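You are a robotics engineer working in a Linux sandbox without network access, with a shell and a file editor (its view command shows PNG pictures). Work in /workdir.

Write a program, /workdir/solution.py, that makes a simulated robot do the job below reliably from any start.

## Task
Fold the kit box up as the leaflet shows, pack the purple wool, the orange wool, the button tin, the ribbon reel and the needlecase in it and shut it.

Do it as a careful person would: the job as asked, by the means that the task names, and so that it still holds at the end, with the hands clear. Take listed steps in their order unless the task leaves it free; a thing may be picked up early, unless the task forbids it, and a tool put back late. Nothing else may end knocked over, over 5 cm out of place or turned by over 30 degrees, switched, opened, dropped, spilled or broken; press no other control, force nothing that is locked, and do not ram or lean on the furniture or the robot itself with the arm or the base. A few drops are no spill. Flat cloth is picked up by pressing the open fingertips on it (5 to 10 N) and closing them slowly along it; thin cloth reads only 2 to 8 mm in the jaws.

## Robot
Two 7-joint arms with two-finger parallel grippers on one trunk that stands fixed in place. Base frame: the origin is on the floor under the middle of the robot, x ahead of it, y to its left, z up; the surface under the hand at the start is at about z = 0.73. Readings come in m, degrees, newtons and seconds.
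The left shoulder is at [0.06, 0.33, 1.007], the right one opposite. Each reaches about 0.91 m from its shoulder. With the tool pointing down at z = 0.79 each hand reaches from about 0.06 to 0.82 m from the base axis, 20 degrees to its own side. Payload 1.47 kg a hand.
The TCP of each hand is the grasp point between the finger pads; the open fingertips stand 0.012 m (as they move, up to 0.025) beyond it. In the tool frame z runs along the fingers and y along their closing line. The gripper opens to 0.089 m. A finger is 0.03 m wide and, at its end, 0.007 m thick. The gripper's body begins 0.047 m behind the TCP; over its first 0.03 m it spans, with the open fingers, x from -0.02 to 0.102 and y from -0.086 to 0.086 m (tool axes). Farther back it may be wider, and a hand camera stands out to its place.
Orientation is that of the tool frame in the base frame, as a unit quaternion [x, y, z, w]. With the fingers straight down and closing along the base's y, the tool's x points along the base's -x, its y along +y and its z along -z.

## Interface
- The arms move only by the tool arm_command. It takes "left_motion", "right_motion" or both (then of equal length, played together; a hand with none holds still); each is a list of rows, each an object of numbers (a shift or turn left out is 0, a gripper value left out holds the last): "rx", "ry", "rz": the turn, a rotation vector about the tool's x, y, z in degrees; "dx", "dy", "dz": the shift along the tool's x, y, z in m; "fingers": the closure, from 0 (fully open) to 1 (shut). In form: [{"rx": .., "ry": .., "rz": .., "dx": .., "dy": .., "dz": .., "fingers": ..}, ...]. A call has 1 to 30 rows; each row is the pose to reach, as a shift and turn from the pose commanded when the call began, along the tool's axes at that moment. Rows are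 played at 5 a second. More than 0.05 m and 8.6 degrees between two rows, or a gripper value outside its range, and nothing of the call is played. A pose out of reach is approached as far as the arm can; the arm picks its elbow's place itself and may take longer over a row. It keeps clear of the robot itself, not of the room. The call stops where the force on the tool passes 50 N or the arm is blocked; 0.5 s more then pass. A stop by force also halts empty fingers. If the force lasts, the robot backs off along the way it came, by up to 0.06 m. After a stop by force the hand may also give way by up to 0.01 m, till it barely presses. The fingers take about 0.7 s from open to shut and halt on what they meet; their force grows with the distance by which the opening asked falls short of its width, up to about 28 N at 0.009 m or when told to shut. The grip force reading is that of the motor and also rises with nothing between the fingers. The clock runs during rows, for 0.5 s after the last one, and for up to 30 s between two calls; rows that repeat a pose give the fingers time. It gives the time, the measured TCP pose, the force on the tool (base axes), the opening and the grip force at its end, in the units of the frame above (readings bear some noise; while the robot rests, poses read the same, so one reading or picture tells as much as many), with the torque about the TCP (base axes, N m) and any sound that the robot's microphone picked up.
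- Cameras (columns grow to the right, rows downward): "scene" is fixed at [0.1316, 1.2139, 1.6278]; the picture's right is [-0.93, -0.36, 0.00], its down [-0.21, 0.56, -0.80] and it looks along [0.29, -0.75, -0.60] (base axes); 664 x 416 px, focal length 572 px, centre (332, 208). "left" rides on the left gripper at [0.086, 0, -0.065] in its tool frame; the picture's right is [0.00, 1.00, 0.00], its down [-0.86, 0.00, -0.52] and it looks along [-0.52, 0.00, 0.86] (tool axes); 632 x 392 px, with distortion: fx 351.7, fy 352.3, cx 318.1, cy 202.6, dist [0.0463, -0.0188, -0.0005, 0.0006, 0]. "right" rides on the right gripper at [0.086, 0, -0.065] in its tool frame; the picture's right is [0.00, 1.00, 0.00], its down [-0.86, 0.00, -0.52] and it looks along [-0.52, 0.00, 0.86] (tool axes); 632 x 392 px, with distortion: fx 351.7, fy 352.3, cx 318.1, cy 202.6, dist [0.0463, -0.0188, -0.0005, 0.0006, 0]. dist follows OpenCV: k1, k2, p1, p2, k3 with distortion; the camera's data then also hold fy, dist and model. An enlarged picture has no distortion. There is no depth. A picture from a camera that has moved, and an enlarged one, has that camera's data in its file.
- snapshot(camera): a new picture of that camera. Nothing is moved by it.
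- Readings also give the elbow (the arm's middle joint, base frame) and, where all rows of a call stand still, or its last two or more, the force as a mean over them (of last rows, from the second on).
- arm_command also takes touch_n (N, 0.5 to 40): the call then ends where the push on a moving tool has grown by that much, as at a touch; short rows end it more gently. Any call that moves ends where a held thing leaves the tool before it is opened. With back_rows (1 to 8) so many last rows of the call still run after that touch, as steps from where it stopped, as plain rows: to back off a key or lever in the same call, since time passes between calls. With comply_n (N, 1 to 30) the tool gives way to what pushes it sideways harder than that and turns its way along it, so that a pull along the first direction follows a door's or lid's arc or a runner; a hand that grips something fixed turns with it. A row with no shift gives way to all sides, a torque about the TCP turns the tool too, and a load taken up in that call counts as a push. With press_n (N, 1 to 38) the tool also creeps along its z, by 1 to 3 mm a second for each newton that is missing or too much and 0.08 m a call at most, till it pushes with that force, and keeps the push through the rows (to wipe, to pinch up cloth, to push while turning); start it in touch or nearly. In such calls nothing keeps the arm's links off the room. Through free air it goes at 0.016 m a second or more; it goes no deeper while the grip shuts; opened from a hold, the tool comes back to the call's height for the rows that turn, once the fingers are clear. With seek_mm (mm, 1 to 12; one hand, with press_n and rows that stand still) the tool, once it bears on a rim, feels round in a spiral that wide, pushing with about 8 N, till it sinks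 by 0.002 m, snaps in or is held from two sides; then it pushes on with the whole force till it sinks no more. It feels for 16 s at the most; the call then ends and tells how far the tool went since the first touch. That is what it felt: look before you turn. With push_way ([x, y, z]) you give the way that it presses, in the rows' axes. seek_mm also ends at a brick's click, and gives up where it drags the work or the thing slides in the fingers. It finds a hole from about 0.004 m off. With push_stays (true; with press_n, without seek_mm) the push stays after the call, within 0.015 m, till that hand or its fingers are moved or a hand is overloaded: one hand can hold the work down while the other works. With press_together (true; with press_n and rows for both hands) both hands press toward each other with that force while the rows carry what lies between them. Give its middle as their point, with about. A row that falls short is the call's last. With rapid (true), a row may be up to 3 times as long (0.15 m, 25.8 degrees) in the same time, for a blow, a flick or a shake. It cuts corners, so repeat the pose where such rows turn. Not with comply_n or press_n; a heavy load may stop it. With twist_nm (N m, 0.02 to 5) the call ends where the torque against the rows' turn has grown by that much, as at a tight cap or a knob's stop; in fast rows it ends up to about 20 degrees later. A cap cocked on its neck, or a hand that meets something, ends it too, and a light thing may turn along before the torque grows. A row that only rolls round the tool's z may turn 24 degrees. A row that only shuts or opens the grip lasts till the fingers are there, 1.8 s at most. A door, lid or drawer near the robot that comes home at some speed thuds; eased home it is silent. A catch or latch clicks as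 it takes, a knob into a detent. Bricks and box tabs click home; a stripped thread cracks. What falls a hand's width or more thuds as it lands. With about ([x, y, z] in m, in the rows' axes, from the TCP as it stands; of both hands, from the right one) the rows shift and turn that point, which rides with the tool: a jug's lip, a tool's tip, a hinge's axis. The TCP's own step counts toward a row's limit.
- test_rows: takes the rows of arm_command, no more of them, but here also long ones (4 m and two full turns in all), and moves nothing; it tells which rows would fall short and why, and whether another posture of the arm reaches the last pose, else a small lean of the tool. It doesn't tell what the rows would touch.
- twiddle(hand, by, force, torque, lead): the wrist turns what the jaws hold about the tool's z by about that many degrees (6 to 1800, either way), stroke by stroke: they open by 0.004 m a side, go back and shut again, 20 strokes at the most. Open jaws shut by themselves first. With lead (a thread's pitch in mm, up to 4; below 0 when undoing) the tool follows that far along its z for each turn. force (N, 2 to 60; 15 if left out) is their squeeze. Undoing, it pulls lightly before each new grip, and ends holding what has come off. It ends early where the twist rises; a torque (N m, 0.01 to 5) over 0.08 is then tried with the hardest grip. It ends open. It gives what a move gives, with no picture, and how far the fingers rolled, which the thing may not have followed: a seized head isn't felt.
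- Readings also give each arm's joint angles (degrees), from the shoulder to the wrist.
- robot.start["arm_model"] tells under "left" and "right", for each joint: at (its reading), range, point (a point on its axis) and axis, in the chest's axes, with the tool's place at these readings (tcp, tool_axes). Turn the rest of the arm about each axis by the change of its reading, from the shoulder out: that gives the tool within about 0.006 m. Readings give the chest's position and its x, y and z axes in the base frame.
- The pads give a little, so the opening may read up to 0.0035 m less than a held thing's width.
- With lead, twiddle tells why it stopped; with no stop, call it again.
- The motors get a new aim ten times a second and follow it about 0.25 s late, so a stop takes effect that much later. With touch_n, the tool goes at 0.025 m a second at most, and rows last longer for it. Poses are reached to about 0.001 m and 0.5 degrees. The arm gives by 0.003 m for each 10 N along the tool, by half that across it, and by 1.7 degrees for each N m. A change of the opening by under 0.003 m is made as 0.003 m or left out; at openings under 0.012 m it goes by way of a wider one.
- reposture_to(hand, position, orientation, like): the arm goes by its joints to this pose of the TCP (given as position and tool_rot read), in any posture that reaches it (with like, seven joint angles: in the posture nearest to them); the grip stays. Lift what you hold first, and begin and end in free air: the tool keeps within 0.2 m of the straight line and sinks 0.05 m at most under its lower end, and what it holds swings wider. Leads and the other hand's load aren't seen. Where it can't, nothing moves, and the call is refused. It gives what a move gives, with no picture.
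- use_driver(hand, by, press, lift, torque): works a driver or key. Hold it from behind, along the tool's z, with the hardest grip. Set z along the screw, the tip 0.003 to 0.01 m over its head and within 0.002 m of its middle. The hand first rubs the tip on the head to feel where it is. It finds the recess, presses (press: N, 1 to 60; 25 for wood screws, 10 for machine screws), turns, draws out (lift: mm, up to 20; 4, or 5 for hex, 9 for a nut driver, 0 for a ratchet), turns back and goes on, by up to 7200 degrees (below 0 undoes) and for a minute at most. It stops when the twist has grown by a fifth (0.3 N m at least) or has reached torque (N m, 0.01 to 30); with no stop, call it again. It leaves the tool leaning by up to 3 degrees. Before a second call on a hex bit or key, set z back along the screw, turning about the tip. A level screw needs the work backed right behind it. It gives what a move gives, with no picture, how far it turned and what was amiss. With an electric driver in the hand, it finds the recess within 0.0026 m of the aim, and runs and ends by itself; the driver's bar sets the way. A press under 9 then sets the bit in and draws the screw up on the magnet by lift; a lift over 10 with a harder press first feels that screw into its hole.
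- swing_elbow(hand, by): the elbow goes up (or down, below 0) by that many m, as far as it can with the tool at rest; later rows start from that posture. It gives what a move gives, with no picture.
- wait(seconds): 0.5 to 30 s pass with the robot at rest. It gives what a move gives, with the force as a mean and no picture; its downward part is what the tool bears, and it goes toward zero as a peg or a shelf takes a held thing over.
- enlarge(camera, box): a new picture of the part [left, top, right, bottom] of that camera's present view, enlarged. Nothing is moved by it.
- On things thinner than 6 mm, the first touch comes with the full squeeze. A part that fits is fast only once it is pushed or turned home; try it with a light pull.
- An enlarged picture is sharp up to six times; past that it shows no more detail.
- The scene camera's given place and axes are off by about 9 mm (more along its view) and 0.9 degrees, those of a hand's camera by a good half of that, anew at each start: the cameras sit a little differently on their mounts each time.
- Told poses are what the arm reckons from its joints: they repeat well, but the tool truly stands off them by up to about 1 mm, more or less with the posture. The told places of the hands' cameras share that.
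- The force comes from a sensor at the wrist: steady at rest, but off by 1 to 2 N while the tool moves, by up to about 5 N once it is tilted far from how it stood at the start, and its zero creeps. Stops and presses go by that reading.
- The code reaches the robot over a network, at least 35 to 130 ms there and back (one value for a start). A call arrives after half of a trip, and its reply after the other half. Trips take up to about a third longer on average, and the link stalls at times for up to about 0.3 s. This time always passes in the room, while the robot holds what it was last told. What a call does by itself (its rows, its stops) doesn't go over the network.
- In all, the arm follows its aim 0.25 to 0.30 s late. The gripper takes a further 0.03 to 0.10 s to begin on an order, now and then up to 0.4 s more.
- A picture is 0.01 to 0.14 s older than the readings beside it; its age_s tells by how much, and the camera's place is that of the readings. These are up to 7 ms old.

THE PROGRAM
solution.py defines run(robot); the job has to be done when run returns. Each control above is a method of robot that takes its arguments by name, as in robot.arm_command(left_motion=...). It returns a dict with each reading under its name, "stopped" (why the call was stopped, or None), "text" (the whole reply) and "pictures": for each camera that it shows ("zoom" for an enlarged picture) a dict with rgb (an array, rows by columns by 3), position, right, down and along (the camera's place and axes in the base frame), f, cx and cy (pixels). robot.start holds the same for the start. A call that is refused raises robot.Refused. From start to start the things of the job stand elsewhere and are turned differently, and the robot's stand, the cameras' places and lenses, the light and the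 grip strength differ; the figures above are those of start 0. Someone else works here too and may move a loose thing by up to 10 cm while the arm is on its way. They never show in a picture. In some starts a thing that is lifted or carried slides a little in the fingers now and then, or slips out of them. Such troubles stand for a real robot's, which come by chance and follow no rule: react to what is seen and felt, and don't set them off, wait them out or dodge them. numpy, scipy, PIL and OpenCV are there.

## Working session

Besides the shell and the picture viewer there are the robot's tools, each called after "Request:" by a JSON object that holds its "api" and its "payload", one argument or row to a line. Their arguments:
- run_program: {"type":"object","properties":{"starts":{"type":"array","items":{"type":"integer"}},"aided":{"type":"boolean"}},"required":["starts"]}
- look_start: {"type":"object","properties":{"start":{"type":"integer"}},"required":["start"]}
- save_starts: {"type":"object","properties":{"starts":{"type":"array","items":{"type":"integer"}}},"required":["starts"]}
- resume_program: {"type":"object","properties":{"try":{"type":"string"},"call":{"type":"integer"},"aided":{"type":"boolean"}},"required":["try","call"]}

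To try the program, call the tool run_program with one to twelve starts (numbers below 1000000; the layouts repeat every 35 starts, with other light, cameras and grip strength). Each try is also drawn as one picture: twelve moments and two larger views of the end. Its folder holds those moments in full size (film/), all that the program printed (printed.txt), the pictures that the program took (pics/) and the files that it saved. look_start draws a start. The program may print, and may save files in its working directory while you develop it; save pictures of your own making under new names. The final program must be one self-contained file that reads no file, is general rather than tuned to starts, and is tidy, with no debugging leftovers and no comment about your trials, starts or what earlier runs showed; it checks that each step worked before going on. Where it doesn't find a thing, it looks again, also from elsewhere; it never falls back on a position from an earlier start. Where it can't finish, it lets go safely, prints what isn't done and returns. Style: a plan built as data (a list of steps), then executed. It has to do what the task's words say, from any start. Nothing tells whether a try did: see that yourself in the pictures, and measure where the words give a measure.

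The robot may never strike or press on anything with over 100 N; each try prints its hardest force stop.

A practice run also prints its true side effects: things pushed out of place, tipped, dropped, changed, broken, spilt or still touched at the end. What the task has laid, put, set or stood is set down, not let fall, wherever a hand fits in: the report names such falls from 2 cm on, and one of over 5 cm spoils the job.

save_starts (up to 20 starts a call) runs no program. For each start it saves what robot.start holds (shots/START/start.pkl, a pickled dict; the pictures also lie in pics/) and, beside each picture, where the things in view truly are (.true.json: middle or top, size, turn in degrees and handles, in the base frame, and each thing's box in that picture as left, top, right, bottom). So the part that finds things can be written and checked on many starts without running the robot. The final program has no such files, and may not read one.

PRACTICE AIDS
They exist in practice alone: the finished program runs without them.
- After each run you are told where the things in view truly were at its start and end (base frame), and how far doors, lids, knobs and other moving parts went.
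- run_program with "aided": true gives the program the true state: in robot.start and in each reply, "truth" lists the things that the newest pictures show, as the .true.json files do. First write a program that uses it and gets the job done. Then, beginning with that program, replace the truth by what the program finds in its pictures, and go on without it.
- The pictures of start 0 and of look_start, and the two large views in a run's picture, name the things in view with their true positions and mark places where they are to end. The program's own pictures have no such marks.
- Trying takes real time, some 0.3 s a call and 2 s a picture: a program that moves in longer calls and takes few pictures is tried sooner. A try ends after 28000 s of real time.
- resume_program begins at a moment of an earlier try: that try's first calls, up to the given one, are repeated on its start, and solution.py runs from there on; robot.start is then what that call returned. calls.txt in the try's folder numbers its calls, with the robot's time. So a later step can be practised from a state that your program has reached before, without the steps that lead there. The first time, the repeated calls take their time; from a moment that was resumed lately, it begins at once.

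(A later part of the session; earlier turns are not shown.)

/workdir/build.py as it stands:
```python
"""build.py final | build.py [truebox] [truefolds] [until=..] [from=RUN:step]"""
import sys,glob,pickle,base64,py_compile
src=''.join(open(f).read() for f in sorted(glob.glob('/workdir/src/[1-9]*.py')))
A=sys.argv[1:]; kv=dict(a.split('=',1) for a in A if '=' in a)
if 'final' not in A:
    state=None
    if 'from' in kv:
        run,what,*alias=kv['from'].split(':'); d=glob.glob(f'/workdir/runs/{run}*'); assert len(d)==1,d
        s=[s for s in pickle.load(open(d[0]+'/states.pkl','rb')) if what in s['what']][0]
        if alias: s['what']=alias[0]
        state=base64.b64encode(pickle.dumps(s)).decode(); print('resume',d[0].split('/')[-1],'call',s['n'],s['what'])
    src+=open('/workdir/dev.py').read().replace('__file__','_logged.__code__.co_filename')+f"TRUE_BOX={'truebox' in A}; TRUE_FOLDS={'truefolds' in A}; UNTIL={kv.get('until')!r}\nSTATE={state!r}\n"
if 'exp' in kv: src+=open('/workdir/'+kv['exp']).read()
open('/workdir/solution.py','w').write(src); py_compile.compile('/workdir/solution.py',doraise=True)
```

```bash
cd /workdir; cat src/3_arms.py; cat lk.sh; cat dev.py; sed -n 100,150p src_081/5_fold.py
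```

```text
# ---------------------------------------------------------------- moving

Pose = namedtuple('Pose', 'position rot opening')
ROOM = Frame(0, 0, 0)
DOWN = -UP
WIDEST = 88.5
EASY_STRETCH = 630


def tool(camera, lean_u=0.0, lean_v=0.0):
    """The tool pointing down, with its camera on the side of that bearing and its top leaning toward +u and +v."""
    return Rotation.from_rotvec([-lean_v, lean_u, 0], degrees=True) * spin(camera) * Rotation.from_quat([1, 0, 0, 0])


def reaching(camera, lean):
    """The tool pointing down and out along the camera's bearing."""
    return tool(camera, -lean * cos(camera), -lean * sin(camera))


def pose(frame, point, rot, opening=0.0, way=UP, out=(0, 0)):
    """Brings the fingertips to a point: their middle, or the place that lies by out (tool x, y) toward way."""
    offset = np.sign(np.round(rot.inv().apply(vec(*way))[:2], 3)) * out
    beyond = np.sqrt(55 ** 2 - (opening / 2 - 9) ** 2) - 30
    return Pose(frame.out(point - rot.apply([*offset, beyond])), frame.rot * rot, opening)


def view(frame, spot, rot, distance, opening=WIDEST):
    """Puts the hand's camera that far from a spot, with the spot a little above the middle of its picture."""
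    eye = distance * vec(-sin(25), 0, cos(25)) + (86, 0, -65)
    return Pose(frame.out(vec(*spot, 0) - rot.apply(eye)), frame.rot * rot, opening)


def raised(start, height):
    return start._replace(position=start.position + UP * height)


def turn_between(first, second):
    return np.degrees((first.inv() * second).magnitude())


def stretch(hand, target):
    """How far the arm has to reach out to its wrist."""
    along = target.rot.apply(UP)
    wrist = target.position - 247 * along - SHOULDER[hand]
    return np.hypot(np.linalg.norm(np.cross(wrist, along)) - 76, wrist @ along)


def aloft(hand, start, height):
    """The pose raised to at least that height over the table, and drawn in if the arm would be stretched there."""
    target = raised(start, max(0.0, TABLE + height - start.position[2]))
    inward = (SHOULDER[hand] - target.position) * (1, 1, 0)
    inward *= 1.2 * max(0.0, stretch(hand, target) - EASY_STRETCH) / np.linalg.norm(inward)
    return target._replace(position=target.position + inward)


class Arms:
    """Moves the hands through poses given in the room, and keeps the newest readings."""

    def __init__(self, robot):
        self.robot, self.reply, self.aim, self.clicks = robot, robot.start, {}, 0
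        self.mounts = {hand: np.zeros(6) for hand in HANDS}
        for hand in HANDS:
            self.aim[hand] = self.measured(hand)._replace(opening=min(self.opening(hand), WIDEST))

    def call(self, control, **arguments):
        try:
            return getattr(self.robot, control)(**arguments)
        except self.robot.Refused as refusal:
            raise Trouble(f'the robot refused: {refusal}') from refusal

    def measured(self, hand):
        return Pose(vec(*self.reply[hand + '_position']) * 1000, Rotation.from_quat(self.reply[hand + '_tool_rot']),
                    self.opening(hand))

    def opening(self, hand):
        return self.reply[hand + '_opening'] * 1000

    def force(self, hand):
        return vec(*self.reply.get(hand + '_mean force', self.reply[hand + '_contact_force']))

    def sync(self, hand):
        """Takes the measured pose for the commanded one, as it is in free air and after a stop."""
        self.aim[hand] = self.measured(hand)._replace(opening=self.aim[hand].opening)

    def look(self, hand):
        return Shot(self.call('snapshot', camera=hand)['pictures'][hand], self.mounts[hand])

    def row(self, hand, target):
        start = self.aim[hand]
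        shift = start.rot.inv().apply(target.position - start.position) / 1000
        turn = (start.rot.inv() * target.rot).as_rotvec(degrees=True)
        closure = max(0.0, 1 - (target.opening + 0.4) / 88.9) if target.opening > 0 else 1.0
        return dict(zip(('dx', 'dy', 'dz', 'rx', 'ry', 'rz', 'fingers'), map(float, (*shift, *turn, closure))))

    def play(self, paths, **options):
        """Plays one pose a row.  Gives whether the move ended at a touch."""
        done, total = 0, min(map(len, paths.values()))
        while done < total:
            self.reply = self.call('arm_command', **options, **{
                hand + '_motion': [self.row(hand, target) for target in path[done:done + 30]]
                for hand, path in paths.items()})
            stopped = self.reply['stopped']
            self.clicks += ''.join(re.findall('heard.*', self.reply['text'])).count('click')
            played = re.search(r'row (\d+)', stopped or '')
            done = min(done + (int(played.group(1)) if played else 30), total)
            for hand, path in paths.items():
                self.aim[hand] = path[done - 1]
                if stopped or 'out of reach' in self.reply['text']:
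                    self.sync(hand)
            if 'out of reach' in self.reply['text']:
                raise Trouble('a pose is out of reach')
            if stopped and 'left the tool' in stopped:
                self.move(**{hand: [path[done - 1]] for hand, path in paths.items()})
            elif stopped and 'touch_n' in options:
                return True
            elif stopped:
                raise Trouble(stopped)
        return False

    def move(self, step=30.0, turn=8.0, dwell=0, touch=None, **routes):
        """Takes the named hands through their lists of poses together, in rows of at most step and turn."""
        paths = {hand: [self.aim[hand]] for hand in routes}
        for targets in zip(*routes.values()):
            legs = [(paths[hand], paths[hand][-1], target) for hand, target in zip(routes, targets)]
            count = max(int(np.ceil(need - 1e-6)) for _, a, b in legs for need in (
                1, np.linalg.norm(b.position - a.position) / step, turn_between(a.rot, b.rot) / turn,
                abs(b.opening - a.opening) / 30))
            for path, a, b in legs:
                path += [Pose(a.position + (b.position - a.position) * share,
                              a.rot * Rotation.from_rotvec((a.rot.inv() * b.rot).as_rotvec() * share),
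                              a.opening + (b.opening - a.opening) * share)
                         for share in np.linspace(0, 1, count + 1)[1:]]
        return self.play({hand: path[1:] + path[-1:] * dwell for hand, path in paths.items()},
                         **({'touch_n': touch} if touch else {}))

    def go(self, hand, *route, **manner):
        return self.move(**manner, **{hand: route})

    def fingers(self, hand, opening, dwell=2):
        self.go(hand, self.aim[hand]._replace(opening=opening), dwell=dwell)

    def press(self, hand, way, force, rows, **options):
        """Creeps along a way in the room till the hand pushes with that force.  The aim does not follow the creep."""
        push_way = self.aim[hand].rot.inv().apply(way / np.linalg.norm(way))
        self.play({hand: [self.aim[hand]] * rows}, press_n=force, push_way=push_way.tolist(), **options)

    def rise(self, hand, height):
        """Goes up till the TCP is at least that far over the table."""
        if self.aim[hand].position[2] < TABLE + height - 1:
            self.go(hand, aloft(hand, self.aim[hand], height), step=45, dwell=1)
            self.sync(hand)

    def swing(self, hand, target, height):
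        """Goes high over a pose by the joints, ending with the elbow up.  Where no way is found, it only rises."""
        heading = bearing(target.position - SHOULDER[hand]) * (1 if hand == 'right' else -1)
        self.rise(hand, height)
        for end in (aloft(hand, target, height), aloft(hand, target, height + 80)):
            with suppress(Trouble):
                self.reply = self.call('reposture_to', hand=hand, position=(end.position / 1000).tolist(),
                                       orientation=end.rot.as_quat().tolist(), like=[heading, 20, 0, 85, 0, 60, 0])
                break
        self.sync(hand)

    def travel(self, hand, target, height=130.0):
        """Goes to a pose by way of free air, at least that far over the table."""
        if turn_between(self.aim[hand].rot, target.rot) > 50:
            self.swing(hand, target, max(height, 230.0))
        self.rise(hand, height)
        self.go(hand, raised(target, max(0.0, TABLE + height - target.position[2])), target, step=45)
#!/bin/bash
for d in /workdir/runs/$1*; do echo "-- ${d##*/}"; grep -v ">>" $d/detail.txt | grep "lock_front" | cut -d' ' -f3- | sed 's/lock_front:[0-9]*//; s/ KIT\[[^]]*\]//; s/STOP.*left the tool.*/sl/; s/L([-0-9 ]*)//; s/ e[+-][+-]=[-0-9]*//g; s/ s[+-]=[0-9]*//g; s/press:[0-9]*</P/; s/inn=/i/; s/top=/t/; s/fro=/f/; s/The microphone//' | grep -v "travel\|look" | tr '\n' '|' | sed 's/  */ /g' ; echo; done


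# ================================================================ development overlay
import builtins, inspect, pickle, base64, traceback, time
_log = open('log.txt', 'w'); _det = open('detail.txt', 'w')
D = dict(n=0, truth={}, cur={}, old={}, job=None, t=0, states=[], shots=[])
def print(*a):
    builtins.print(f"[{D['t']:.0f} #{D['n']}]", *a, file=_log, flush=True); builtins.print('   >>', *a, file=_det, flush=True)
_NM = {'front wall': 'front', 'wall top': 'top', 'inner wall': 'inner', 'back wall': 'back', 'lid': 'lid', 'lid flap': 'flap'}
for _w, _s in (('left', -1), ('right', 1)):
    _NM.update({_w + ' side': ('side', _s), _w + ' lid wing': ('wing', _s), _w + ' front ear': ('ear', _s, -1), _w + ' back ear': ('ear', _s, 1)})
def _short(k): return k[:3] if isinstance(k, str) else k[0][0] + ''.join('+' if x > 0 else '-' for x in k[1:])
def _tf(name):
    t = D['truth'].get(name)
    return t and Frame(*np.array(t['centre'][:2]) * 1000, t['yaw'])
def _tfolds(src='truth'): return {_NM[n[8:]]: t['now'] for n, t in D[src].items() if n[8:] in _NM}
def _err(F, name='kit box', span=360):
    G = _tf(name)
    return '' if not G or not F else 'err(%.1f %.1f %.1f)' % (*G.into(F.origin)[:2], wrap(F.yaw - G.yaw, span))
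def _note(r):
    if r.get('truth') is not None:
        D['cur'] = {t['name']: t for t in r['truth']}; D['truth'].update(D['cur'])
    D['t'] = r.get('time_s', D['t'])
_call = Arms.call
def _logged(self, control, **kw):
    r = _call(self, control, **kw); D['n'] += 1; _note(r)
    who = [f for f in inspect.stack(0)[1:9] if f.function not in ('play', 'move', 'go', '<dictcomp>', '_logged', 'call', 'carry_out', 'run', '_carry', '_run') and f.filename == __file__ if True]
    B = D['job'].box if D['job'] and D['job'].box else ROOM
    o = f"#{D['n']} {D['t']:.1f} " + '<'.join(f'{f.function}:{f.lineno}' for f in who[:2])
    if control not in ('snapshot', 'enlarge'):
        for h in HANDS:
            f = B.rot.inv().apply(r.get(h + '_mean force', r[h + '_contact_force']))
            if np.linalg.norm(f) > 1.2: o += f" {h[0].upper()}(%.0f %.0f %.0f)" % tuple(f)
            if h + '_motion' in kw: o += f" w{r[h + '_opening'] * 1000:.1f}"
    for f in who:
        L = f.frame.f_locals
        if f.function == 'catch_edge' and 'table' in L:
            d = np.array(r[L['hand'] + '_position']) * 1000 - L['pad'](0, L['table']).position
            o += ' @%.1f,%.1f T%.1f' % (d @ L['outward'], d[2], L['table'])
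    for k, v in _tfolds('cur').items():
        if abs(v - D['old'].get(k, 0)) > 1.5: o += f' {_short(k)}={v:.0f}'; D['old'][k] = v
    for k in ('kit box', *THINGS):
        t = D['cur'].get(k)
        if t:
            now = np.r_[np.array(t['centre']) * 1000, t['yaw'], t['tilt']]
            if np.abs(now - D['old'].get(k, now + 9)).max() > 1.5:
                D['old'][k] = now; G = _tf('kit box')
                p = G.into(now[:3]) if k != 'kit box' and G and np.linalg.norm(G.origin - now[:3]) < 130 else now[:3] - (0, 0, TABLE)
                o += f' {k[:3].upper()}[%.0f %.0f %.0f y%.0f t%.0f]' % (*p, *now[3:])
    if r.get('stopped'): o += ' STOP ' + r['stopped'][11:75]
    o += ''.join(' ' + l[:150] for l in r.get('text', '').split('\n') if 'heard' in l or 'out of reach' in l)
    builtins.print(o, file=_det, flush=True)
    if control == 'snapshot' and D['job']:
        j = D['job']; fr = lambda F: F and (*F.origin[:2], F.yaw)
        D['shots'].append(dict(n=D['n'], hand=kw['camera'], who=[f.function for f in who], box=fr(j.box), folds=dict(j.folds), mount=self.mounts[kw['camera']].copy(),
                               truth=dict(D['truth']), cur=list(D['cur']), tfolds=_tfolds(), things={k: fr(v) for k, v in j.things.items()}, step=D.get('step')))
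        pickle.dump(D['shots'], open('shots.pkl', 'wb'))
    return r
Arms.call = _logged
_fit = fit
def fit(shots, frame, folds, *a, **k):
    out = _fit(shots, frame, folds, *a, **k)
    D['fits'] = D.get('fits', []) + ['%s %d/%d' % (_err(out[0]), out[2], out[3])]
    if inspect.stack(0)[1].function != '<genexpr>': print('  fit %.0f %.0f %.1f' % (*out[0].origin[:2], out[0].yaw), D['fits'][-1])
    return out
_likeliest = likeliest_fold
def likeliest_fold(shot, frame, folds, name, *a):
    x = _likeliest(shot, frame, folds, name, *a); t = _tfolds().get(name)
    print('  fold', name, x, 'true', t)
    return t if TRUE_FOLDS and t is not None else x
_find = find_thing
def find_thing(shot, name, middle, half, *a):
    F = _find(shot, name, middle, half, *a)
    if half < 200 or not F: print('  thing', name, F and np.round([*F.origin[:2], F.yaw]), _err(F, name, 180))
    return F
_recognise = recognise
def recognise(job, shot):
    folds = job.folds
    ok = _recognise(job, shot); G = _tf('kit box')
    print('  box %.0f %.0f %.1f' % (*job.box.origin[:2], job.box.yaw), ok, *D['fits'][-2:])
    if TRUE_BOX and G and not (ok and job.box.near(G, 4, 2)):
        print('  ** box replaced by the truth'); job.box = G; job.folds = {**folds, **{k: v for k, v in _tfolds().items() if k in folds}}; return True
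    return ok
_HOLDS = [None, BASE_BY_RIGHT, BASE_BY_LEFT, FRONT_WALL, LID, TRAY]
_carry = carry_out
def carry_out(job, step):
    fr = lambda F: F and (*F.origin[:2], F.yaw); D['step'] = step.what
    D['states'].append(dict(what=step.what, n=D['n'], box=fr(job.box), folds=dict(job.folds), things={k: fr(v) for k, v in job.things.items()},
        hold=[i for i, h in enumerate(_HOLDS) if h is job.hold][0], mounts={h: m.copy() for h, m in job.arms.mounts.items()},
        aim={h: (p.position, p.rot.as_quat(), p.opening) for h, p in job.arms.aim.items()}, truth=dict(D['truth']),
        extra={k: v for k, v in vars(job).items() if k not in ('arms', 'box', 'folds', 'things', 'hold', 'carried') and not isinstance(v, (Frame, Grasp))}))
    pickle.dump(D['states'], open('states.pkl', 'wb'))
    if UNTIL and UNTIL in step.what: raise SystemExit
    print('==', step.what, '(cpu %.0f)' % time.process_time())
    return _carry(job, step)
_Job = Job
def Job(robot):
    job = D['job'] = _Job(robot); _note(robot.start)
    if STATE:
        s = pickle.loads(base64.b64decode(STATE)); D['n'] = s['n']; D['truth'] = {**s['truth'], **D['truth']}
        job.box = s['box'] and Frame(*s['box']); job.folds = s['folds']; job.things = {k: Frame(*v) for k, v in s['things'].items()}; job.hold = _HOLDS[s['hold']]
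        vars(job).update(s['extra'])
        for h in HANDS:
            job.arms.mounts[h][:] = s['mounts'][h]; p, q, w = s['aim'][h]; job.arms.aim[h] = Pose(p, Rotation.from_quat(q), w)
        del PLAN[:[x.what for x in PLAN].index(s['what'])]
    return job
_run = run
def run(robot):
    try: _run(robot)
    except SystemExit: pass
    except Exception: print(traceback.format_exc()[-900:])
    print('end', ' '.join(f'{_short(k)}={v:.0f}' for k, v in _tfolds().items()))
    arms.go(hand, *tips((50, -25, -8, 14), (50, -3, -3, 14), (50, 22, 0, 14), (50, 22, 0, 85)), step=20)
    job.folds['ear', side, end] = 86
    require(job, ('ear', side, end), 20)


def raise_front(job):
    """Scoops the front wall up by its far edge and pushes it against the ears; it springs back half way."""
    crease = Crease(job.box, 'front', 102, 0, 80)
    lift_edge(job, 'right', crease, [
        (97, 1.5, 8), (97, 3, 14), (97, 4.5, 21), (96.7, 7, 29), (96.5, 10, 37), (95, 18, 45), (90, 28, 45),
        (80, 36, 45), (68, 44, 45), (55, 53, 45), (42, 63, 40), (30, 73, 30)])
    job.arms.go('right', crease.pad(14, 76, 70, 20), crease.pad(-2, 72, 60, 15), step=8, dwell=4)
    job.arms.go('right', crease.pad(20, 80, 50, 15), crease.pad(50, 80, 50, 20), crease.pad(80, 95, 50, 20), step=12)
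    job.folds.update(front=35, top=18, inner=13)
    job.arms.rise('right', 170)
    require(job, 'front', 22)


def lock_front(job):
    """Rolls the inner wall down with one finger while the other backs the front wall, and clicks its tabs home.
    The finger first presses close to the wall's top, so that the outer of the two creases there gives first."""
    arms, crease = job.arms, Crease(job.box, 'front', 102, 0, 45)

    def tip(out, up, lean=45, opening=None):
        return crease.pad(out, up, opening, lean, -1)

    def astride(v, height, opening):
        return pose(job.box, (0, v, height), tool(0), opening)

    arms.travel('right', tip(85, 56), 170)
    arms.go('right', tip(42, 58), tip(15, 66), tip(-4, 66), step=12)
    for out, up in ((-9, 61), (-11, 56), (-12.5, 51)):
        arms.go('right', tip(out, up, 42), step=2, dwell=1)
    for out, up, lean in ((-17, 47, 32), (-23, 42, 24), (-25, 36, 16), (-22, 26.5, 8), (-16, 18, 3)):
        arms.go('right', tip(out, up, lean, (1.5 - out) / cos(lean)), step=4, turn=4, dwell=1)
    arms.go('right', astride(-64, 20, 30), astride(-63.5, 3, 31), step=4, dwell=2)
    for place in ((-65, 3, 22), (-67, 4, 0), (-70, 7, 0), (-73, 10, 0), (-72.5, 5, 12)):
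        arms.go('right', astride(*place), step=3, dwell=3)
    arms.go('right', astride(-72.5, 12, 30), astride(-73, 65, 30), astride(-73, 62, 0), dwell=2)
    arms.go('right', astride(-73, 56, 0), step=3)
    arms.press('right', DOWN, 22, 12)
    arms.sync('right')
    arms.rise('right', 130)
    if arms.clicks < 2:
        raise Trouble('the tabs have not clicked home')
    job.folds.update({name: 90 for name in ('front', 'top', 'inner', ('side', 1), ('side', -1), ('ear', 1, -1),
                                            ('ear', -1, -1))})


def tipped(box, start, pivot, angle):
    """A pose turned about a line along u through the pivot (v, z), so that what lies behind the pivot rises."""
```

```bash
cd /workdir; ls runs | tail -30; ls runs/089_start5721 runs/089_start5721/film; cat runs/089_start5721/printed.txt; head -c 1500 runs/089_start5721/calls.txt
```

```text
081_start358
081_start469
081_start580
081_start691
082_start32
083_start32
084_start27
085_start27
086_start1050
086_start1296
086_start1543
086_start1789
086_start2035
086_start2281
086_start2527
086_start2774
086_start3020
086_start3266
087_start27
088_start27
089_start4562
089_start4948
089_start5335
089_start5721
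089_start6107
089_start6493
089_start6879
089_start7266
089_start7652
089_start8038
runs/089_start5721:
calls.txt
film
film.png
pics
printed.txt
solution.py

runs/089_start5721/film:
00_0s.png
01_24s.png
02_48s.png
03_74s.png
04_99s.png
05_131s.png
06_179s.png
07_232s.png
08_290s.png
09_359s.png
10_448s.png
11_551s.png
roll the front wall over and lock it: the tabs have not clicked home
roll the front wall over and lock it: the tabs have not clicked home
roll the front wall over and lock it: the tabs have not clicked home
roll the front wall over and lock it: the tabs have not clicked home
roll the front wall over and lock it: the tabs have not clicked home
Not done: roll the front wall over and lock it; turn in the right back ear; turn in the left back ear; raise the back wall; lay the lid back; fold the right wing; fold the left wing; fold the flap; stand the lid up again; pack the purple wool; pack the orange wool; pack the button tin; pack the ribbon reel; pack the needlecase; see that all is packed; shut the lid; take the hands clear
1 4.0 s reposture_to
2 5.0 s arm_command
3 9.1 s reposture_to
4 10.1 s arm_command
5 10.2 s snapshot
6 11.8 s arm_command
7 13.4 s arm_command
8 13.5 s snapshot
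9 15.1 s arm_command
10 15.2 s snapshot
11 18.4 s reposture_to
12 19.4 s arm_command
13 19.5 s snapshot
14 23.8 s reposture_to
15 24.8 s arm_command
16 24.9 s snapshot
17 28.1 s reposture_to
18 29.1 s arm_command
19 31.5 s reposture_to
20 32.5 s arm_command
21 32.6 s snapshot
22 35.3 s reposture_to
23 36.3 s arm_command
24 38.3 s arm_command
25 38.4 s snapshot
26 41.4 s arm_command
27 43.0 s arm_command
28 45.9 s reposture_to
29 47.5 s arm_command
30 49.1 s arm_command
31 55.8 s arm_command
32 57.9 s arm_command
33 59.3 s arm_command
34 60.5 s arm_command
35 62.9 s arm_command
36 64.5 s arm_command
37 67.2 s reposture_to
38 68.6 s arm_command
39 68.7 s snapshot
40 71.3 s arm_command
41 74.3 s reposture_to
42 75.4 s arm_command
43 75.5 s snapshot
44 77.6 s reposture_to
45 78.6 s arm_command
46 78.7 s snapshot
47 81.7 s reposture_to
48 82.7 s arm_command
49 82.8 s snapshot
50 84.9 s reposture_to
51 86.0 s arm_command
52 88.2 s reposture_to
53 89.2 s arm_command
54 89.3 s snapshot
55 92.8 s reposture_to
56 93.8 s arm_command
57 94.0 s snapshot
58 96.0 s arm_command
59 96.1 s snapshot
60 98.4 s reposture_to
61 99.4 s arm_command
62 99.5 s snapshot
63 101.7 s arm_command
64 104.1 s reposture_to
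65 105.9 s arm_command
66 107.7 s arm_command
67 110.1 s arm_command
68 111.1 s arm_command
69 111.2 s snapshot
70 113.5 s arm_com
```

```bash
cd /workdir; diff runs/086_start1050/solution.py runs/089_start5721/solution.py; python3 build.py "until=back ear"
```

```text
357,361d356
< def warmth_at(shot, spot):
<     """How warm the colour is round a spot on the table: card is warmer than the table."""
<     return np.median(sample(shot.warmth, shot.project(grid(spot, 20, 4, 0))))
< 
< 
1073,1075c1068,1074
< def lock_front(job):
<     """Rolls the inner wall down with one finger while the other backs the front wall, and clicks its tabs home.
<     The finger first presses close to the wall's top, so that the outer of the two creases there gives first."""
---
> def astride_front(job, v, height, opening):
>     return pose(job.box, (0, v, height), tool(0), opening)
> 
> 
> def roll_inner_wall(job):
>     """Rolls the inner wall down with one finger while the other backs the front wall.  The finger first presses
>     close to the wall's top, so that the outer of the two creases there gives first."""
1081,1083d1079
<     def astride(v, height, opening):
<         return pose(job.box, (0, v, height), tool(0), opening)
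< 
1090,1094c1086,1099
<     arms.go('right', astride(-64, 20, 30), astride(-63.5, 3, 31), step=4, dwell=2)
<     for place in ((-65, 3, 22), (-67, 4, 0), (-70, 7, 0), (-73, 10, 0), (-72.5, 5, 12)):
<         arms.go('right', astride(*place), step=3, dwell=3)
<     arms.go('right', astride(-72.5, 12, 30), astride(-73, 65, 30), astride(-73, 62, 0), dwell=2)
<     arms.go('right', astride(-73, 56, 0), step=3)
---
>     arms.go('right', astride_front(job, -64, 20, 30), astride_front(job, -63.5, 3, 31), step=4, dwell=2)
> 
> 
> def seat_tabs(job, *squeeze):
>     """Squeezes the two walls together along a way of (v, height, opening), which brings the tabs over their slots,
>     and presses them home from above."""
>     def astride(*places):
>         return [astride_front(job, *place) for place in places]
> 
>     arms = job.arms
>     for target in astride(*squeeze):
>         arms.go('right', target, step=3, dwell=3)
>     arms.go('right', *astride((-72, 12, 30), (-72.5, 65, 30), (-72.5, 62, 0)), dwell=2)
>     arms.go('right', *astride((-72.5, 56, 0)), step=3)
1096a1102,1110
>     arms.go('right', *astride((-72.5, 65, 0), (-72, 65, 30)), dwell=2)
> 
> 
> def lock_front(job):
>     arms = job.arms
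>     roll_inner_wall(job)
>     seat_tabs(job, (-65, 3, 22), (-67, 4, 0), (-70, 7, 0), (-72.5, 10, 0), (-72, 5, 12))
>     if arms.clicks < 2 and not arms.go('right', astride_front(job, -72, 5, 30), step=5, touch=4):
>         seat_tabs(job, (-72, 5, 0), (-72, 8, 0), (-72, 8, 12))
1243c1257
<     """Whether the lid lies level in a new picture, with the table showing behind the box as it does in front."""
---
>     """Whether the lid lies level in a new picture and hides all that is packed."""
1247,1248c1261,1262
<         behind, in_front = (warmth_at(shot, job.box.out((0, v, 0))) for v in (165, -125))
<         return behind < in_front + 0.11 and likeliest_fold(shot, job.box, job.folds, 'lid') >= 80
---
>         showing = sum(packed(job, name, shot) for name in THINGS)
>         return showing < 2 and likeliest_fold(shot, job.box, job.folds, 'lid') >= 80
```

Request:
{"api": "run_program", "payload": {
  "starts": [5721,6107,6493,7652],
  "aided": true
}}

```text
start 5721: the program ran to its end; ended at 298 s after 159 calls; force stops 0; side effects: kit box is still touched; picture: runs/090_start5721/film.png
truly, at the start (base frame, m): kit box middle [0.57, 0.187, 0.731], turned 30.0 degrees; purple wool middle [0.53, -0.093, 0.739], turned 173.0 degrees; kit box inside top [0.569, 0.189, 0.733], turned 30.0 degrees; orange wool middle [0.803, -0.264, 0.739], turned 130.0 degrees; button tin middle [0.715, -0.093, 0.739], turned -111.0 degrees; ribbon reel middle [0.611, -0.195, 0.738], turned -128.0 degrees; needlecase middle [0.869, -0.177, 0.738], turned 90.0 degrees; kit box left side middle [0.465, 0.127, 0.731], turned to 0.0 degrees (shut 90.0, open 0.0); kit box left front ear middle [0.516, 0.038, 0.731], turned to -0.0 degrees (shut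 90.0, open 0.0); kit box left back ear middle [0.415, 0.214, 0.731], turned to 0.0 degrees (shut 90.0, open 0.0); kit box front wall middle [0.621, 0.1, 0.731], turned to -0.0 degrees (shut 90.0, open 0.0); kit box back wall middle [0.52, 0.275, 0.731], turned to -0.0 degrees (shut 90.0, open 0.0); kit box wall top middle [0.635, 0.075, 0.731], turned to -0.0 degrees (shut 90.0, open 0.0); kit box left lid wing middle [0.374, 0.306, 0.731], turned to 0.0 degrees (shut 90.0, open 0.0); kit box inner wall middle [0.648, 0.052, 0.731], turned to -0.0 degrees (shut 90.0, open 0.0); kit box lid middle [0.472, 0.358, 0.731], turned to 0.0 degrees (shut 90.0, open 0.0)
truly, at the end (base frame, m): kit box middle [0.485, 0.166, 0.731], turned -3.0 degrees; purple wool middle [0.53, -0.093, 0.739], turned 173.0 degrees; kit box inside top [0.485, 0.168, 0.733], turned -3.0 degrees; orange wool middle [0.803, -0.264, 0.739], turned 130.0 degrees; button tin middle [0.715, -0.093, 0.739], turned -111.0 degrees; ribbon reel middle [0.611, -0.195, 0.738], turned -128.0 degrees; needlecase middle [0.869, -0.177, 0.738], turned 90.0 degrees; kit box back wall middle [0.49, 0.267, 0.732], turned to 0.3 degrees (shut 90.0, open 0.0); kit box wall top middle [0.481, 0.093, 0.78], turned to 90.6 degrees (shut 90.0, open 0.0); kit box inner wall middle [0.481, 0.096, 0.756], turned to 88.6 degrees (shut 90.0, open 0.0); kit box front wall middle [0.481, 0.089, 0.756], turned to 89.4 degrees (shut 90.0, open 0.0); kit box right side middle [0.581, 0.161, 0.756], turned to 90.3 degrees (shut 90.0, open 0.0); kit box left side middle [0.388, 0.171, 0.756], turned to 90.0 degrees (shut 90.0, open 0.0); kit box left front ear middle [0.414, 0.096, 0.756], turned to 89.6 degrees (shut 90.0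, open 0.0); kit box right front ear middle [0.548, 0.089, 0.756], turned to 89.6 degrees (shut 90.0, open 0.0); kit box right back ear middle [0.604, 0.254, 0.756], turned to -41.4 degrees (shut 90.0, open 0.0)
truly, parts that move: kit box left side turns from 90 (shut) to 0 (open) degrees: 0 at the start, 0 to 160.8 on the way, 90 at the end; kit box left front ear turns from 90 (shut) to 0 (open) degrees: -0 at the start, -77.8 to 153.5 on the way, 89.6 at the end; kit box left back ear turns from 90 (shut) to 0 (open) degrees: 0 at the start, -77.7 to 0.1 on the way, -40.1 at the end; kit box front wall turns from 90 (shut) to 0 (open) degrees: -0 at the start, -0 to 90.6 on the way, 89.4 at the end; kit box back wall turns from 90 (shut) to 0 (open) degrees: -0 at the start, -0 to 1 on the way, 0.3 at the end; kit box wall top turns from 90 (shut) to 0 (open) degrees: -0 at the start, -0 to 98.3 on the way, 90.6 at the end; kit box left lid wing turns from 90 (shut) to 0 (open) degrees: 0 at the start, 0 to 0 on the way, 0 at the end; kit box inner wall turns from 90 (shut) to 0 (open) degrees: -0 at the start, -0 to 109 on the way, 88.6 at the end

start 6107: the program ran to its end; ended at 638 s after 371 calls; force stops 0; side effects: none; picture: runs/090_start6107/film.png
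truly, at the start (base frame, m): kit box middle [0.545, 0.271, 0.731], turned 17.0 degrees; purple wool middle [0.483, -0.046, 0.739], turned 23.0 degrees; kit box inside top [0.545, 0.273, 0.733], turned 17.0 degrees; orange wool middle [0.708, 0.02, 0.739], turned -132.0 degrees; button tin middle [0.61, -0.047, 0.739], turned 79.0 degrees; ribbon reel middle [0.489, 0.045, 0.738], turned 106.0 degrees; needlecase middle [0.806, -0.049, 0.738], turned -110.0 degrees; kit box left side middle [0.429, 0.236, 0.731], turned to 0.0 degrees (shut 90.0, open 0.0); kit box left front ear middle [0.46, 0.138, 0.731], turned to -0.0 degrees (shut 90.0, open 0.0); kit box left back ear middle [0.4, 0.332, 0.731], turned to 0.0 degrees (shut 90.0, open 0.0); kit box front wall middle [0.575, 0.174, 0.731], turned to -0.0 degrees (shut 90.0, open 0.0); kit box wall top middle [0.583, 0.148, 0.731], turned to -0.0 degrees (shut 90.0, open 0.0); kit box back wall middle [0.516, 0.368, 0.731], turned to -0.0 degrees (shut 90.0, open 0.0); kit box inner wall middle [0.591, 0.122, 0.731], turned to -0.0 degrees (shut 90.0, open 0.0); kit box left lid wing middle [0.381, 0.431, 0.731], turned to 0.0 degrees (shut 90.0, open 0.0); kit box lid middle [0.488, 0.46, 0.731], turned to 0.0 degrees (shut 90.0, open 0.0)
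truly, at the end (base frame, m): kit box middle [0.472, 0.172, 0.731], turned -1.0 degrees; purple wool middle [0.512, -0.099, 0.739], turned 16.0 degrees; kit box inside top [0.472, 0.174, 0.733], turned -1.0 degrees; orange wool middle [0.699, -0.13, 0.739], turned -143.0 degrees; button tin middle [0.629, -0.079, 0.739], turned 75.0 degrees; ribbon reel middle [0.419, -0.09, 0.738], turned 98.0 degrees; needlecase middle [0.806, -0.049, 0.738], turned -110.0 degrees; kit box inner wall middle [0.471, 0.089, 0.786], turned to 58.3 degrees (shut 90.0, open 0.0); kit box wall top middle [0.47, 0.066, 0.774], turned to 46.9 degrees (shut 90.0, open 0.0); kit box front wall middle [0.47, 0.08, 0.751], turned to 51.9 degrees (shut 90.0, open 0.0); kit box right front ear middle [0.537, 0.097, 0.755], turned to 88.5 degrees (shut 90.0, open 0.0); kit box left front ear middle [0.404, 0.099, 0.755], turned to 88.5 degrees (shut 90.0, open 0.0); kit box right side middle [0.567, 0.171, 0.756], turned to 91.7 degrees (shut 90.0, open 0.0); kit box left side middle [0.376, 0.173, 0.756], turned to 91.8 degrees (shut 90.0, open 0.0); kit box back wall middle [0.473, 0.273, 0.732], turned to 0.0 degrees (shut 90.0, open 0.0); kit box right back ear middle [0.586, 0.265, 0.756], turned to -40.9 degrees (shut 90.0, open 0.0)
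truly, parts that move: kit box left side turns from 90 (shut) to 0 (open) degrees: 0 at the start, 0 to 160.6 on the way, 91.8 at the end; kit box left front ear turns from 90 (shut) to 0 (open) degrees: -0 at the start, -77.2 to 152.6 on the way, 88.5 at the end; kit box left back ear turns from 90 (shut) to 0 (open) degrees: 0 at the start, -77.2 to 0.1 on the way, -40 at the end; kit box front wall turns from 90 (shut) to 0 (open) degrees: -0 at the start, -0 to 91.1 on the way, 51.9 at the end; kit box wall top turns from 90 (shut) to 0 (open) degrees: -0 at the start, -0 to 98.2 on the way, 46.9 at the end; kit box back wall turns from 90 (shut) to 0 (open) degrees: -0 at the start, -0 to 1.5 on the way, 0 at the end; kit box inner wall turns from 90 (shut) to 0 (open) degrees: -0 at the start, -0 to 99.6 on the way, 58.3 at the end; kit box left lid wing turns from 90 (shut) to 0 (open) degrees: 0 at the start, 0 to 0 on the way, 0 at the end

start 6493: the program ran to its end; ended at 344 s after 189 calls; force stops 0; side effects: kit box is still touched; picture: runs/090_start6493/film.png
truly, at the start (base frame, m): kit box middle [0.557, 0.284, 0.731], turned 57.0 degrees; purple wool middle [0.479, 0.051, 0.739], turned -44.0 degrees; kit box inside top [0.556, 0.285, 0.733], turned 57.0 degrees; orange wool middle [0.566, 0.005, 0.739], turned 13.0 degrees; button tin middle [0.661, -0.07, 0.739], turned 158.0 degrees; ribbon reel middle [0.751, -0.004, 0.738], turned 85.0 degrees; needlecase middle [0.605, -0.153, 0.738], turned -25.0 degrees; kit box back wall middle [0.473, 0.339, 0.731], turned to -0.0 degrees (shut 90.0, open 0.0); kit box left back ear middle [0.407, 0.237, 0.731], turned to 0.0 degrees (shut 90.0, open 0.0); kit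 box lid middle [0.392, 0.392, 0.731], turned to 0.0 degrees (shut 90.0, open 0.0); kit box left lid wing middle [0.329, 0.3, 0.731], turned to 0.0 degrees (shut 90.0, open 0.0); kit box left side middle [0.491, 0.182, 0.731], turned to 0.0 degrees (shut 90.0, open 0.0); kit box right back ear middle [0.539, 0.44, 0.731], turned to 0.0 degrees (shut 90.0, open 0.0); kit box right lid wing middle [0.45, 0.486, 0.731], turned to 0.0 degrees (shut 90.0, open 0.0); kit box right side middle [0.624, 0.385, 0.731], turned to 0.0 degrees (shut 90.0, open 0.0); kit box lid flap middle [0.315, 0.442, 0.731], turned to 0.0 degrees (shut 90.0, open 0.0)
truly, at the end (base frame, m): kit box middle [0.483, 0.167, 0.731], turned -3.0 degrees; purple wool middle [0.439, -0.099, 0.739], turned -54.0 degrees; kit box inside top [0.483, 0.169, 0.733], turned -3.0 degrees; orange wool middle [0.528, -0.1, 0.739], turned 6.0 degrees; ribbon reel middle [0.751, -0.004, 0.738], turned 85.0 degrees; needlecase middle [0.605, -0.153, 0.738], turned -25.0 degrees; kit box back wall middle [0.487, 0.269, 0.732], turned to 0.3 degrees (shut 90.0, open 0.0); kit box wall top middle [0.479, 0.094, 0.78], turned to 90.7 degrees (shut 90.0, open 0.0); kit box inner wall middle [0.479, 0.098, 0.756], turned to 88.5 degrees (shut 90.0, open 0.0); kit box front wall middle [0.479, 0.091, 0.756], turned to 89.4 degrees (shut 90.0, open 0.0); kit box right side middle [0.579, 0.163, 0.756], turned to 90.3 degrees (shut 90.0, open 0.0); kit box left side middle [0.386, 0.172, 0.756], turned to 90.3 degrees (shut 90.0, open 0.0); kit box right front ear middle [0.546, 0.091, 0.756], turned to 89.6 degrees (shut 90.0, open 0.0); kit box left front ear middle [0.412, 0.097, 0.756], turned to 89.6 degrees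 (shut 90.0, open 0.0); kit box right back ear middle [0.601, 0.256, 0.756], turned to -41.4 degrees (shut 90.0, open 0.0); kit box left back ear middle [0.373, 0.267, 0.756], turned to -39.4 degrees (shut 90.0, open 0.0)
truly, parts that move: kit box back wall turns from 90 (shut) to 0 (open) degrees: -0 at the start, -0 to 0.6 on the way, 0.3 at the end; kit box left back ear turns from 90 (shut) to 0 (open) degrees: 0 at the start, -76.8 to 0.1 on the way, -39.4 at the end; kit box lid turns from 90 (shut) to 0 (open) degrees: 0 at the start, -0.3 to 0 on the way, -0.3 at the end; kit box left lid wing turns from 90 (shut) to 0 (open) degrees: 0 at the start, 0 to 0 on the way, 0 at the end; kit box left side turns from 90 (shut) to 0 (open) degrees: 0 at the start, 0 to 160.4 on the way, 90.3 at the end; kit box right back ear turns from 90 (shut) to 0 (open) degrees: 0 at the start, -78.4 to 0 on the way, -41.4 at the end; kit box right lid wing turns from 90 (shut) to 0 (open) degrees: 0 at the start, 0 to 0 on the way, 0 at the end; kit box right side turns from 90 (shut) to 0 (open) degrees: 0 at the start, 0 to 160.9 on the way, 90.3 at the end

start 7652: the program ran to its end; ended at 357 s after 185 calls; force stops 0; side effects: kit box is still touched; picture: runs/090_start7652/film.png
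truly, at the start (base frame, m): kit box middle [0.61, 0.131, 0.731], turned -2.0 degrees; purple wool middle [0.822, -0.216, 0.739], turned 102.0 degrees; kit box inside top [0.61, 0.133, 0.733], turned -2.0 degrees; orange wool middle [0.523, -0.156, 0.739], turned -173.0 degrees; button tin middle [0.607, -0.154, 0.739], turned -57.0 degrees; ribbon reel middle [0.639, -0.255, 0.738], turned 100.0 degrees; needlecase middle [0.425, -0.055, 0.738], turned -155.0 degrees; kit box left side middle [0.489, 0.136, 0.731], turned to 0.0 degrees (shut 90.0, open 0.0); kit box left front ear middle [0.485, 0.033, 0.731], turned to -0.0 degrees (shut 90.0, open 0.0); kit box left back ear middle [0.493, 0.236, 0.731], turned to 0.0 degrees (shut 90.0, open 0.0); kit box front wall middle [0.606, 0.03, 0.731], turned to -0.0 degrees (shut 90.0, open 0.0); kit box wall top middle [0.605, 0.002, 0.731], turned to -0.0 degrees (shut 90.0, open 0.0); kit box inner wall middle [0.604, -0.026, 0.731], turned to -0.0 degrees (shut 90.0, open 0.0); kit box left lid wing middle [0.508, 0.335, 0.731], turned to 0.0 degrees (shut 90.0, open 0.0); kit box back wall middle [0.614, 0.232, 0.731], turned to -0.0 degrees (shut 90.0, open 0.0)
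truly, at the end (base frame, m): kit box middle [0.481, 0.167, 0.731], turned -4.0 degrees; purple wool middle [0.822, -0.216, 0.739], turned 102.0 degrees; kit box inside top [0.481, 0.169, 0.733], turned -4.0 degrees; button tin middle [0.607, -0.154, 0.739], turned -57.0 degrees; needlecase middle [0.425, -0.111, 0.738], turned -161.0 degrees; kit box back wall middle [0.487, 0.268, 0.732], turned to 0.4 degrees (shut 90.0, open 0.0); kit box wall top middle [0.476, 0.094, 0.78], turned to 90.9 degrees (shut 90.0, open 0.0); kit box inner wall middle [0.477, 0.097, 0.756], turned to 88.3 degrees (shut 90.0, open 0.0); kit box front wall middle [0.476, 0.09, 0.756], turned to 89.4 degrees (shut 90.0, open 0.0); kit box right side middle [0.577, 0.161, 0.756], turned to 90.5 degrees (shut 90.0, open 0.0); kit box left side middle [0.385, 0.173, 0.756], turned to 90.5 degrees (shut 90.0, open 0.0); kit box right front ear middle [0.543, 0.09, 0.756], turned to 89.6 degrees (shut 90.0, open 0.0); kit box left front ear middle [0.41, 0.098, 0.756], turned to 89.6 degrees (shut 90.0, open 0.0); kit box right back ear middle [0.601, 0.253, 0.756], turned to -41.4 degrees (shut 90.0, open 0.0); kit box left back ear middle [0.373, 0.268, 0.756], turned to -39.8 degrees (shut 90.0, open 0.0); kit box lid middle [0.493, 0.364, 0.732], turned to -0.4 degrees (shut 90.0, open 0.0)
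truly, parts that move: kit box left side turns from 90 (shut) to 0 (open) degrees: 0 at the start, 0 to 160.7 on the way, 90.5 at the end; kit box left front ear turns from 90 (shut) to 0 (open) degrees: -0 at the start, -77.5 to 153.1 on the way, 89.6 at the end; kit box left back ear turns from 90 (shut) to 0 (open) degrees: 0 at the start, -77.4 to 0.3 on the way, -39.8 at the end; kit box front wall turns from 90 (shut) to 0 (open) degrees: -0 at the start, -0.2 to 90.6 on the way, 89.4 at the end; kit box wall top turns from 90 (shut) to 0 (open) degrees: -0 at the start, -0 to 98.4 on the way, 90.9 at the end; kit box inner wall turns from 90 (shut) to 0 (open) degrees: -0 at the start, -0 to 109.3 on the way, 88.3 at the end; kit box left lid wing turns from 90 (shut) to 0 (open) degrees: 0 at the start, 0 to 0.1 on the way, 0.1 at the end; kit box back wall turns from 90 (shut) to 0 (open) degrees: -0 at the start, -0 to 0.9 on the way, 0.4 at the end
```

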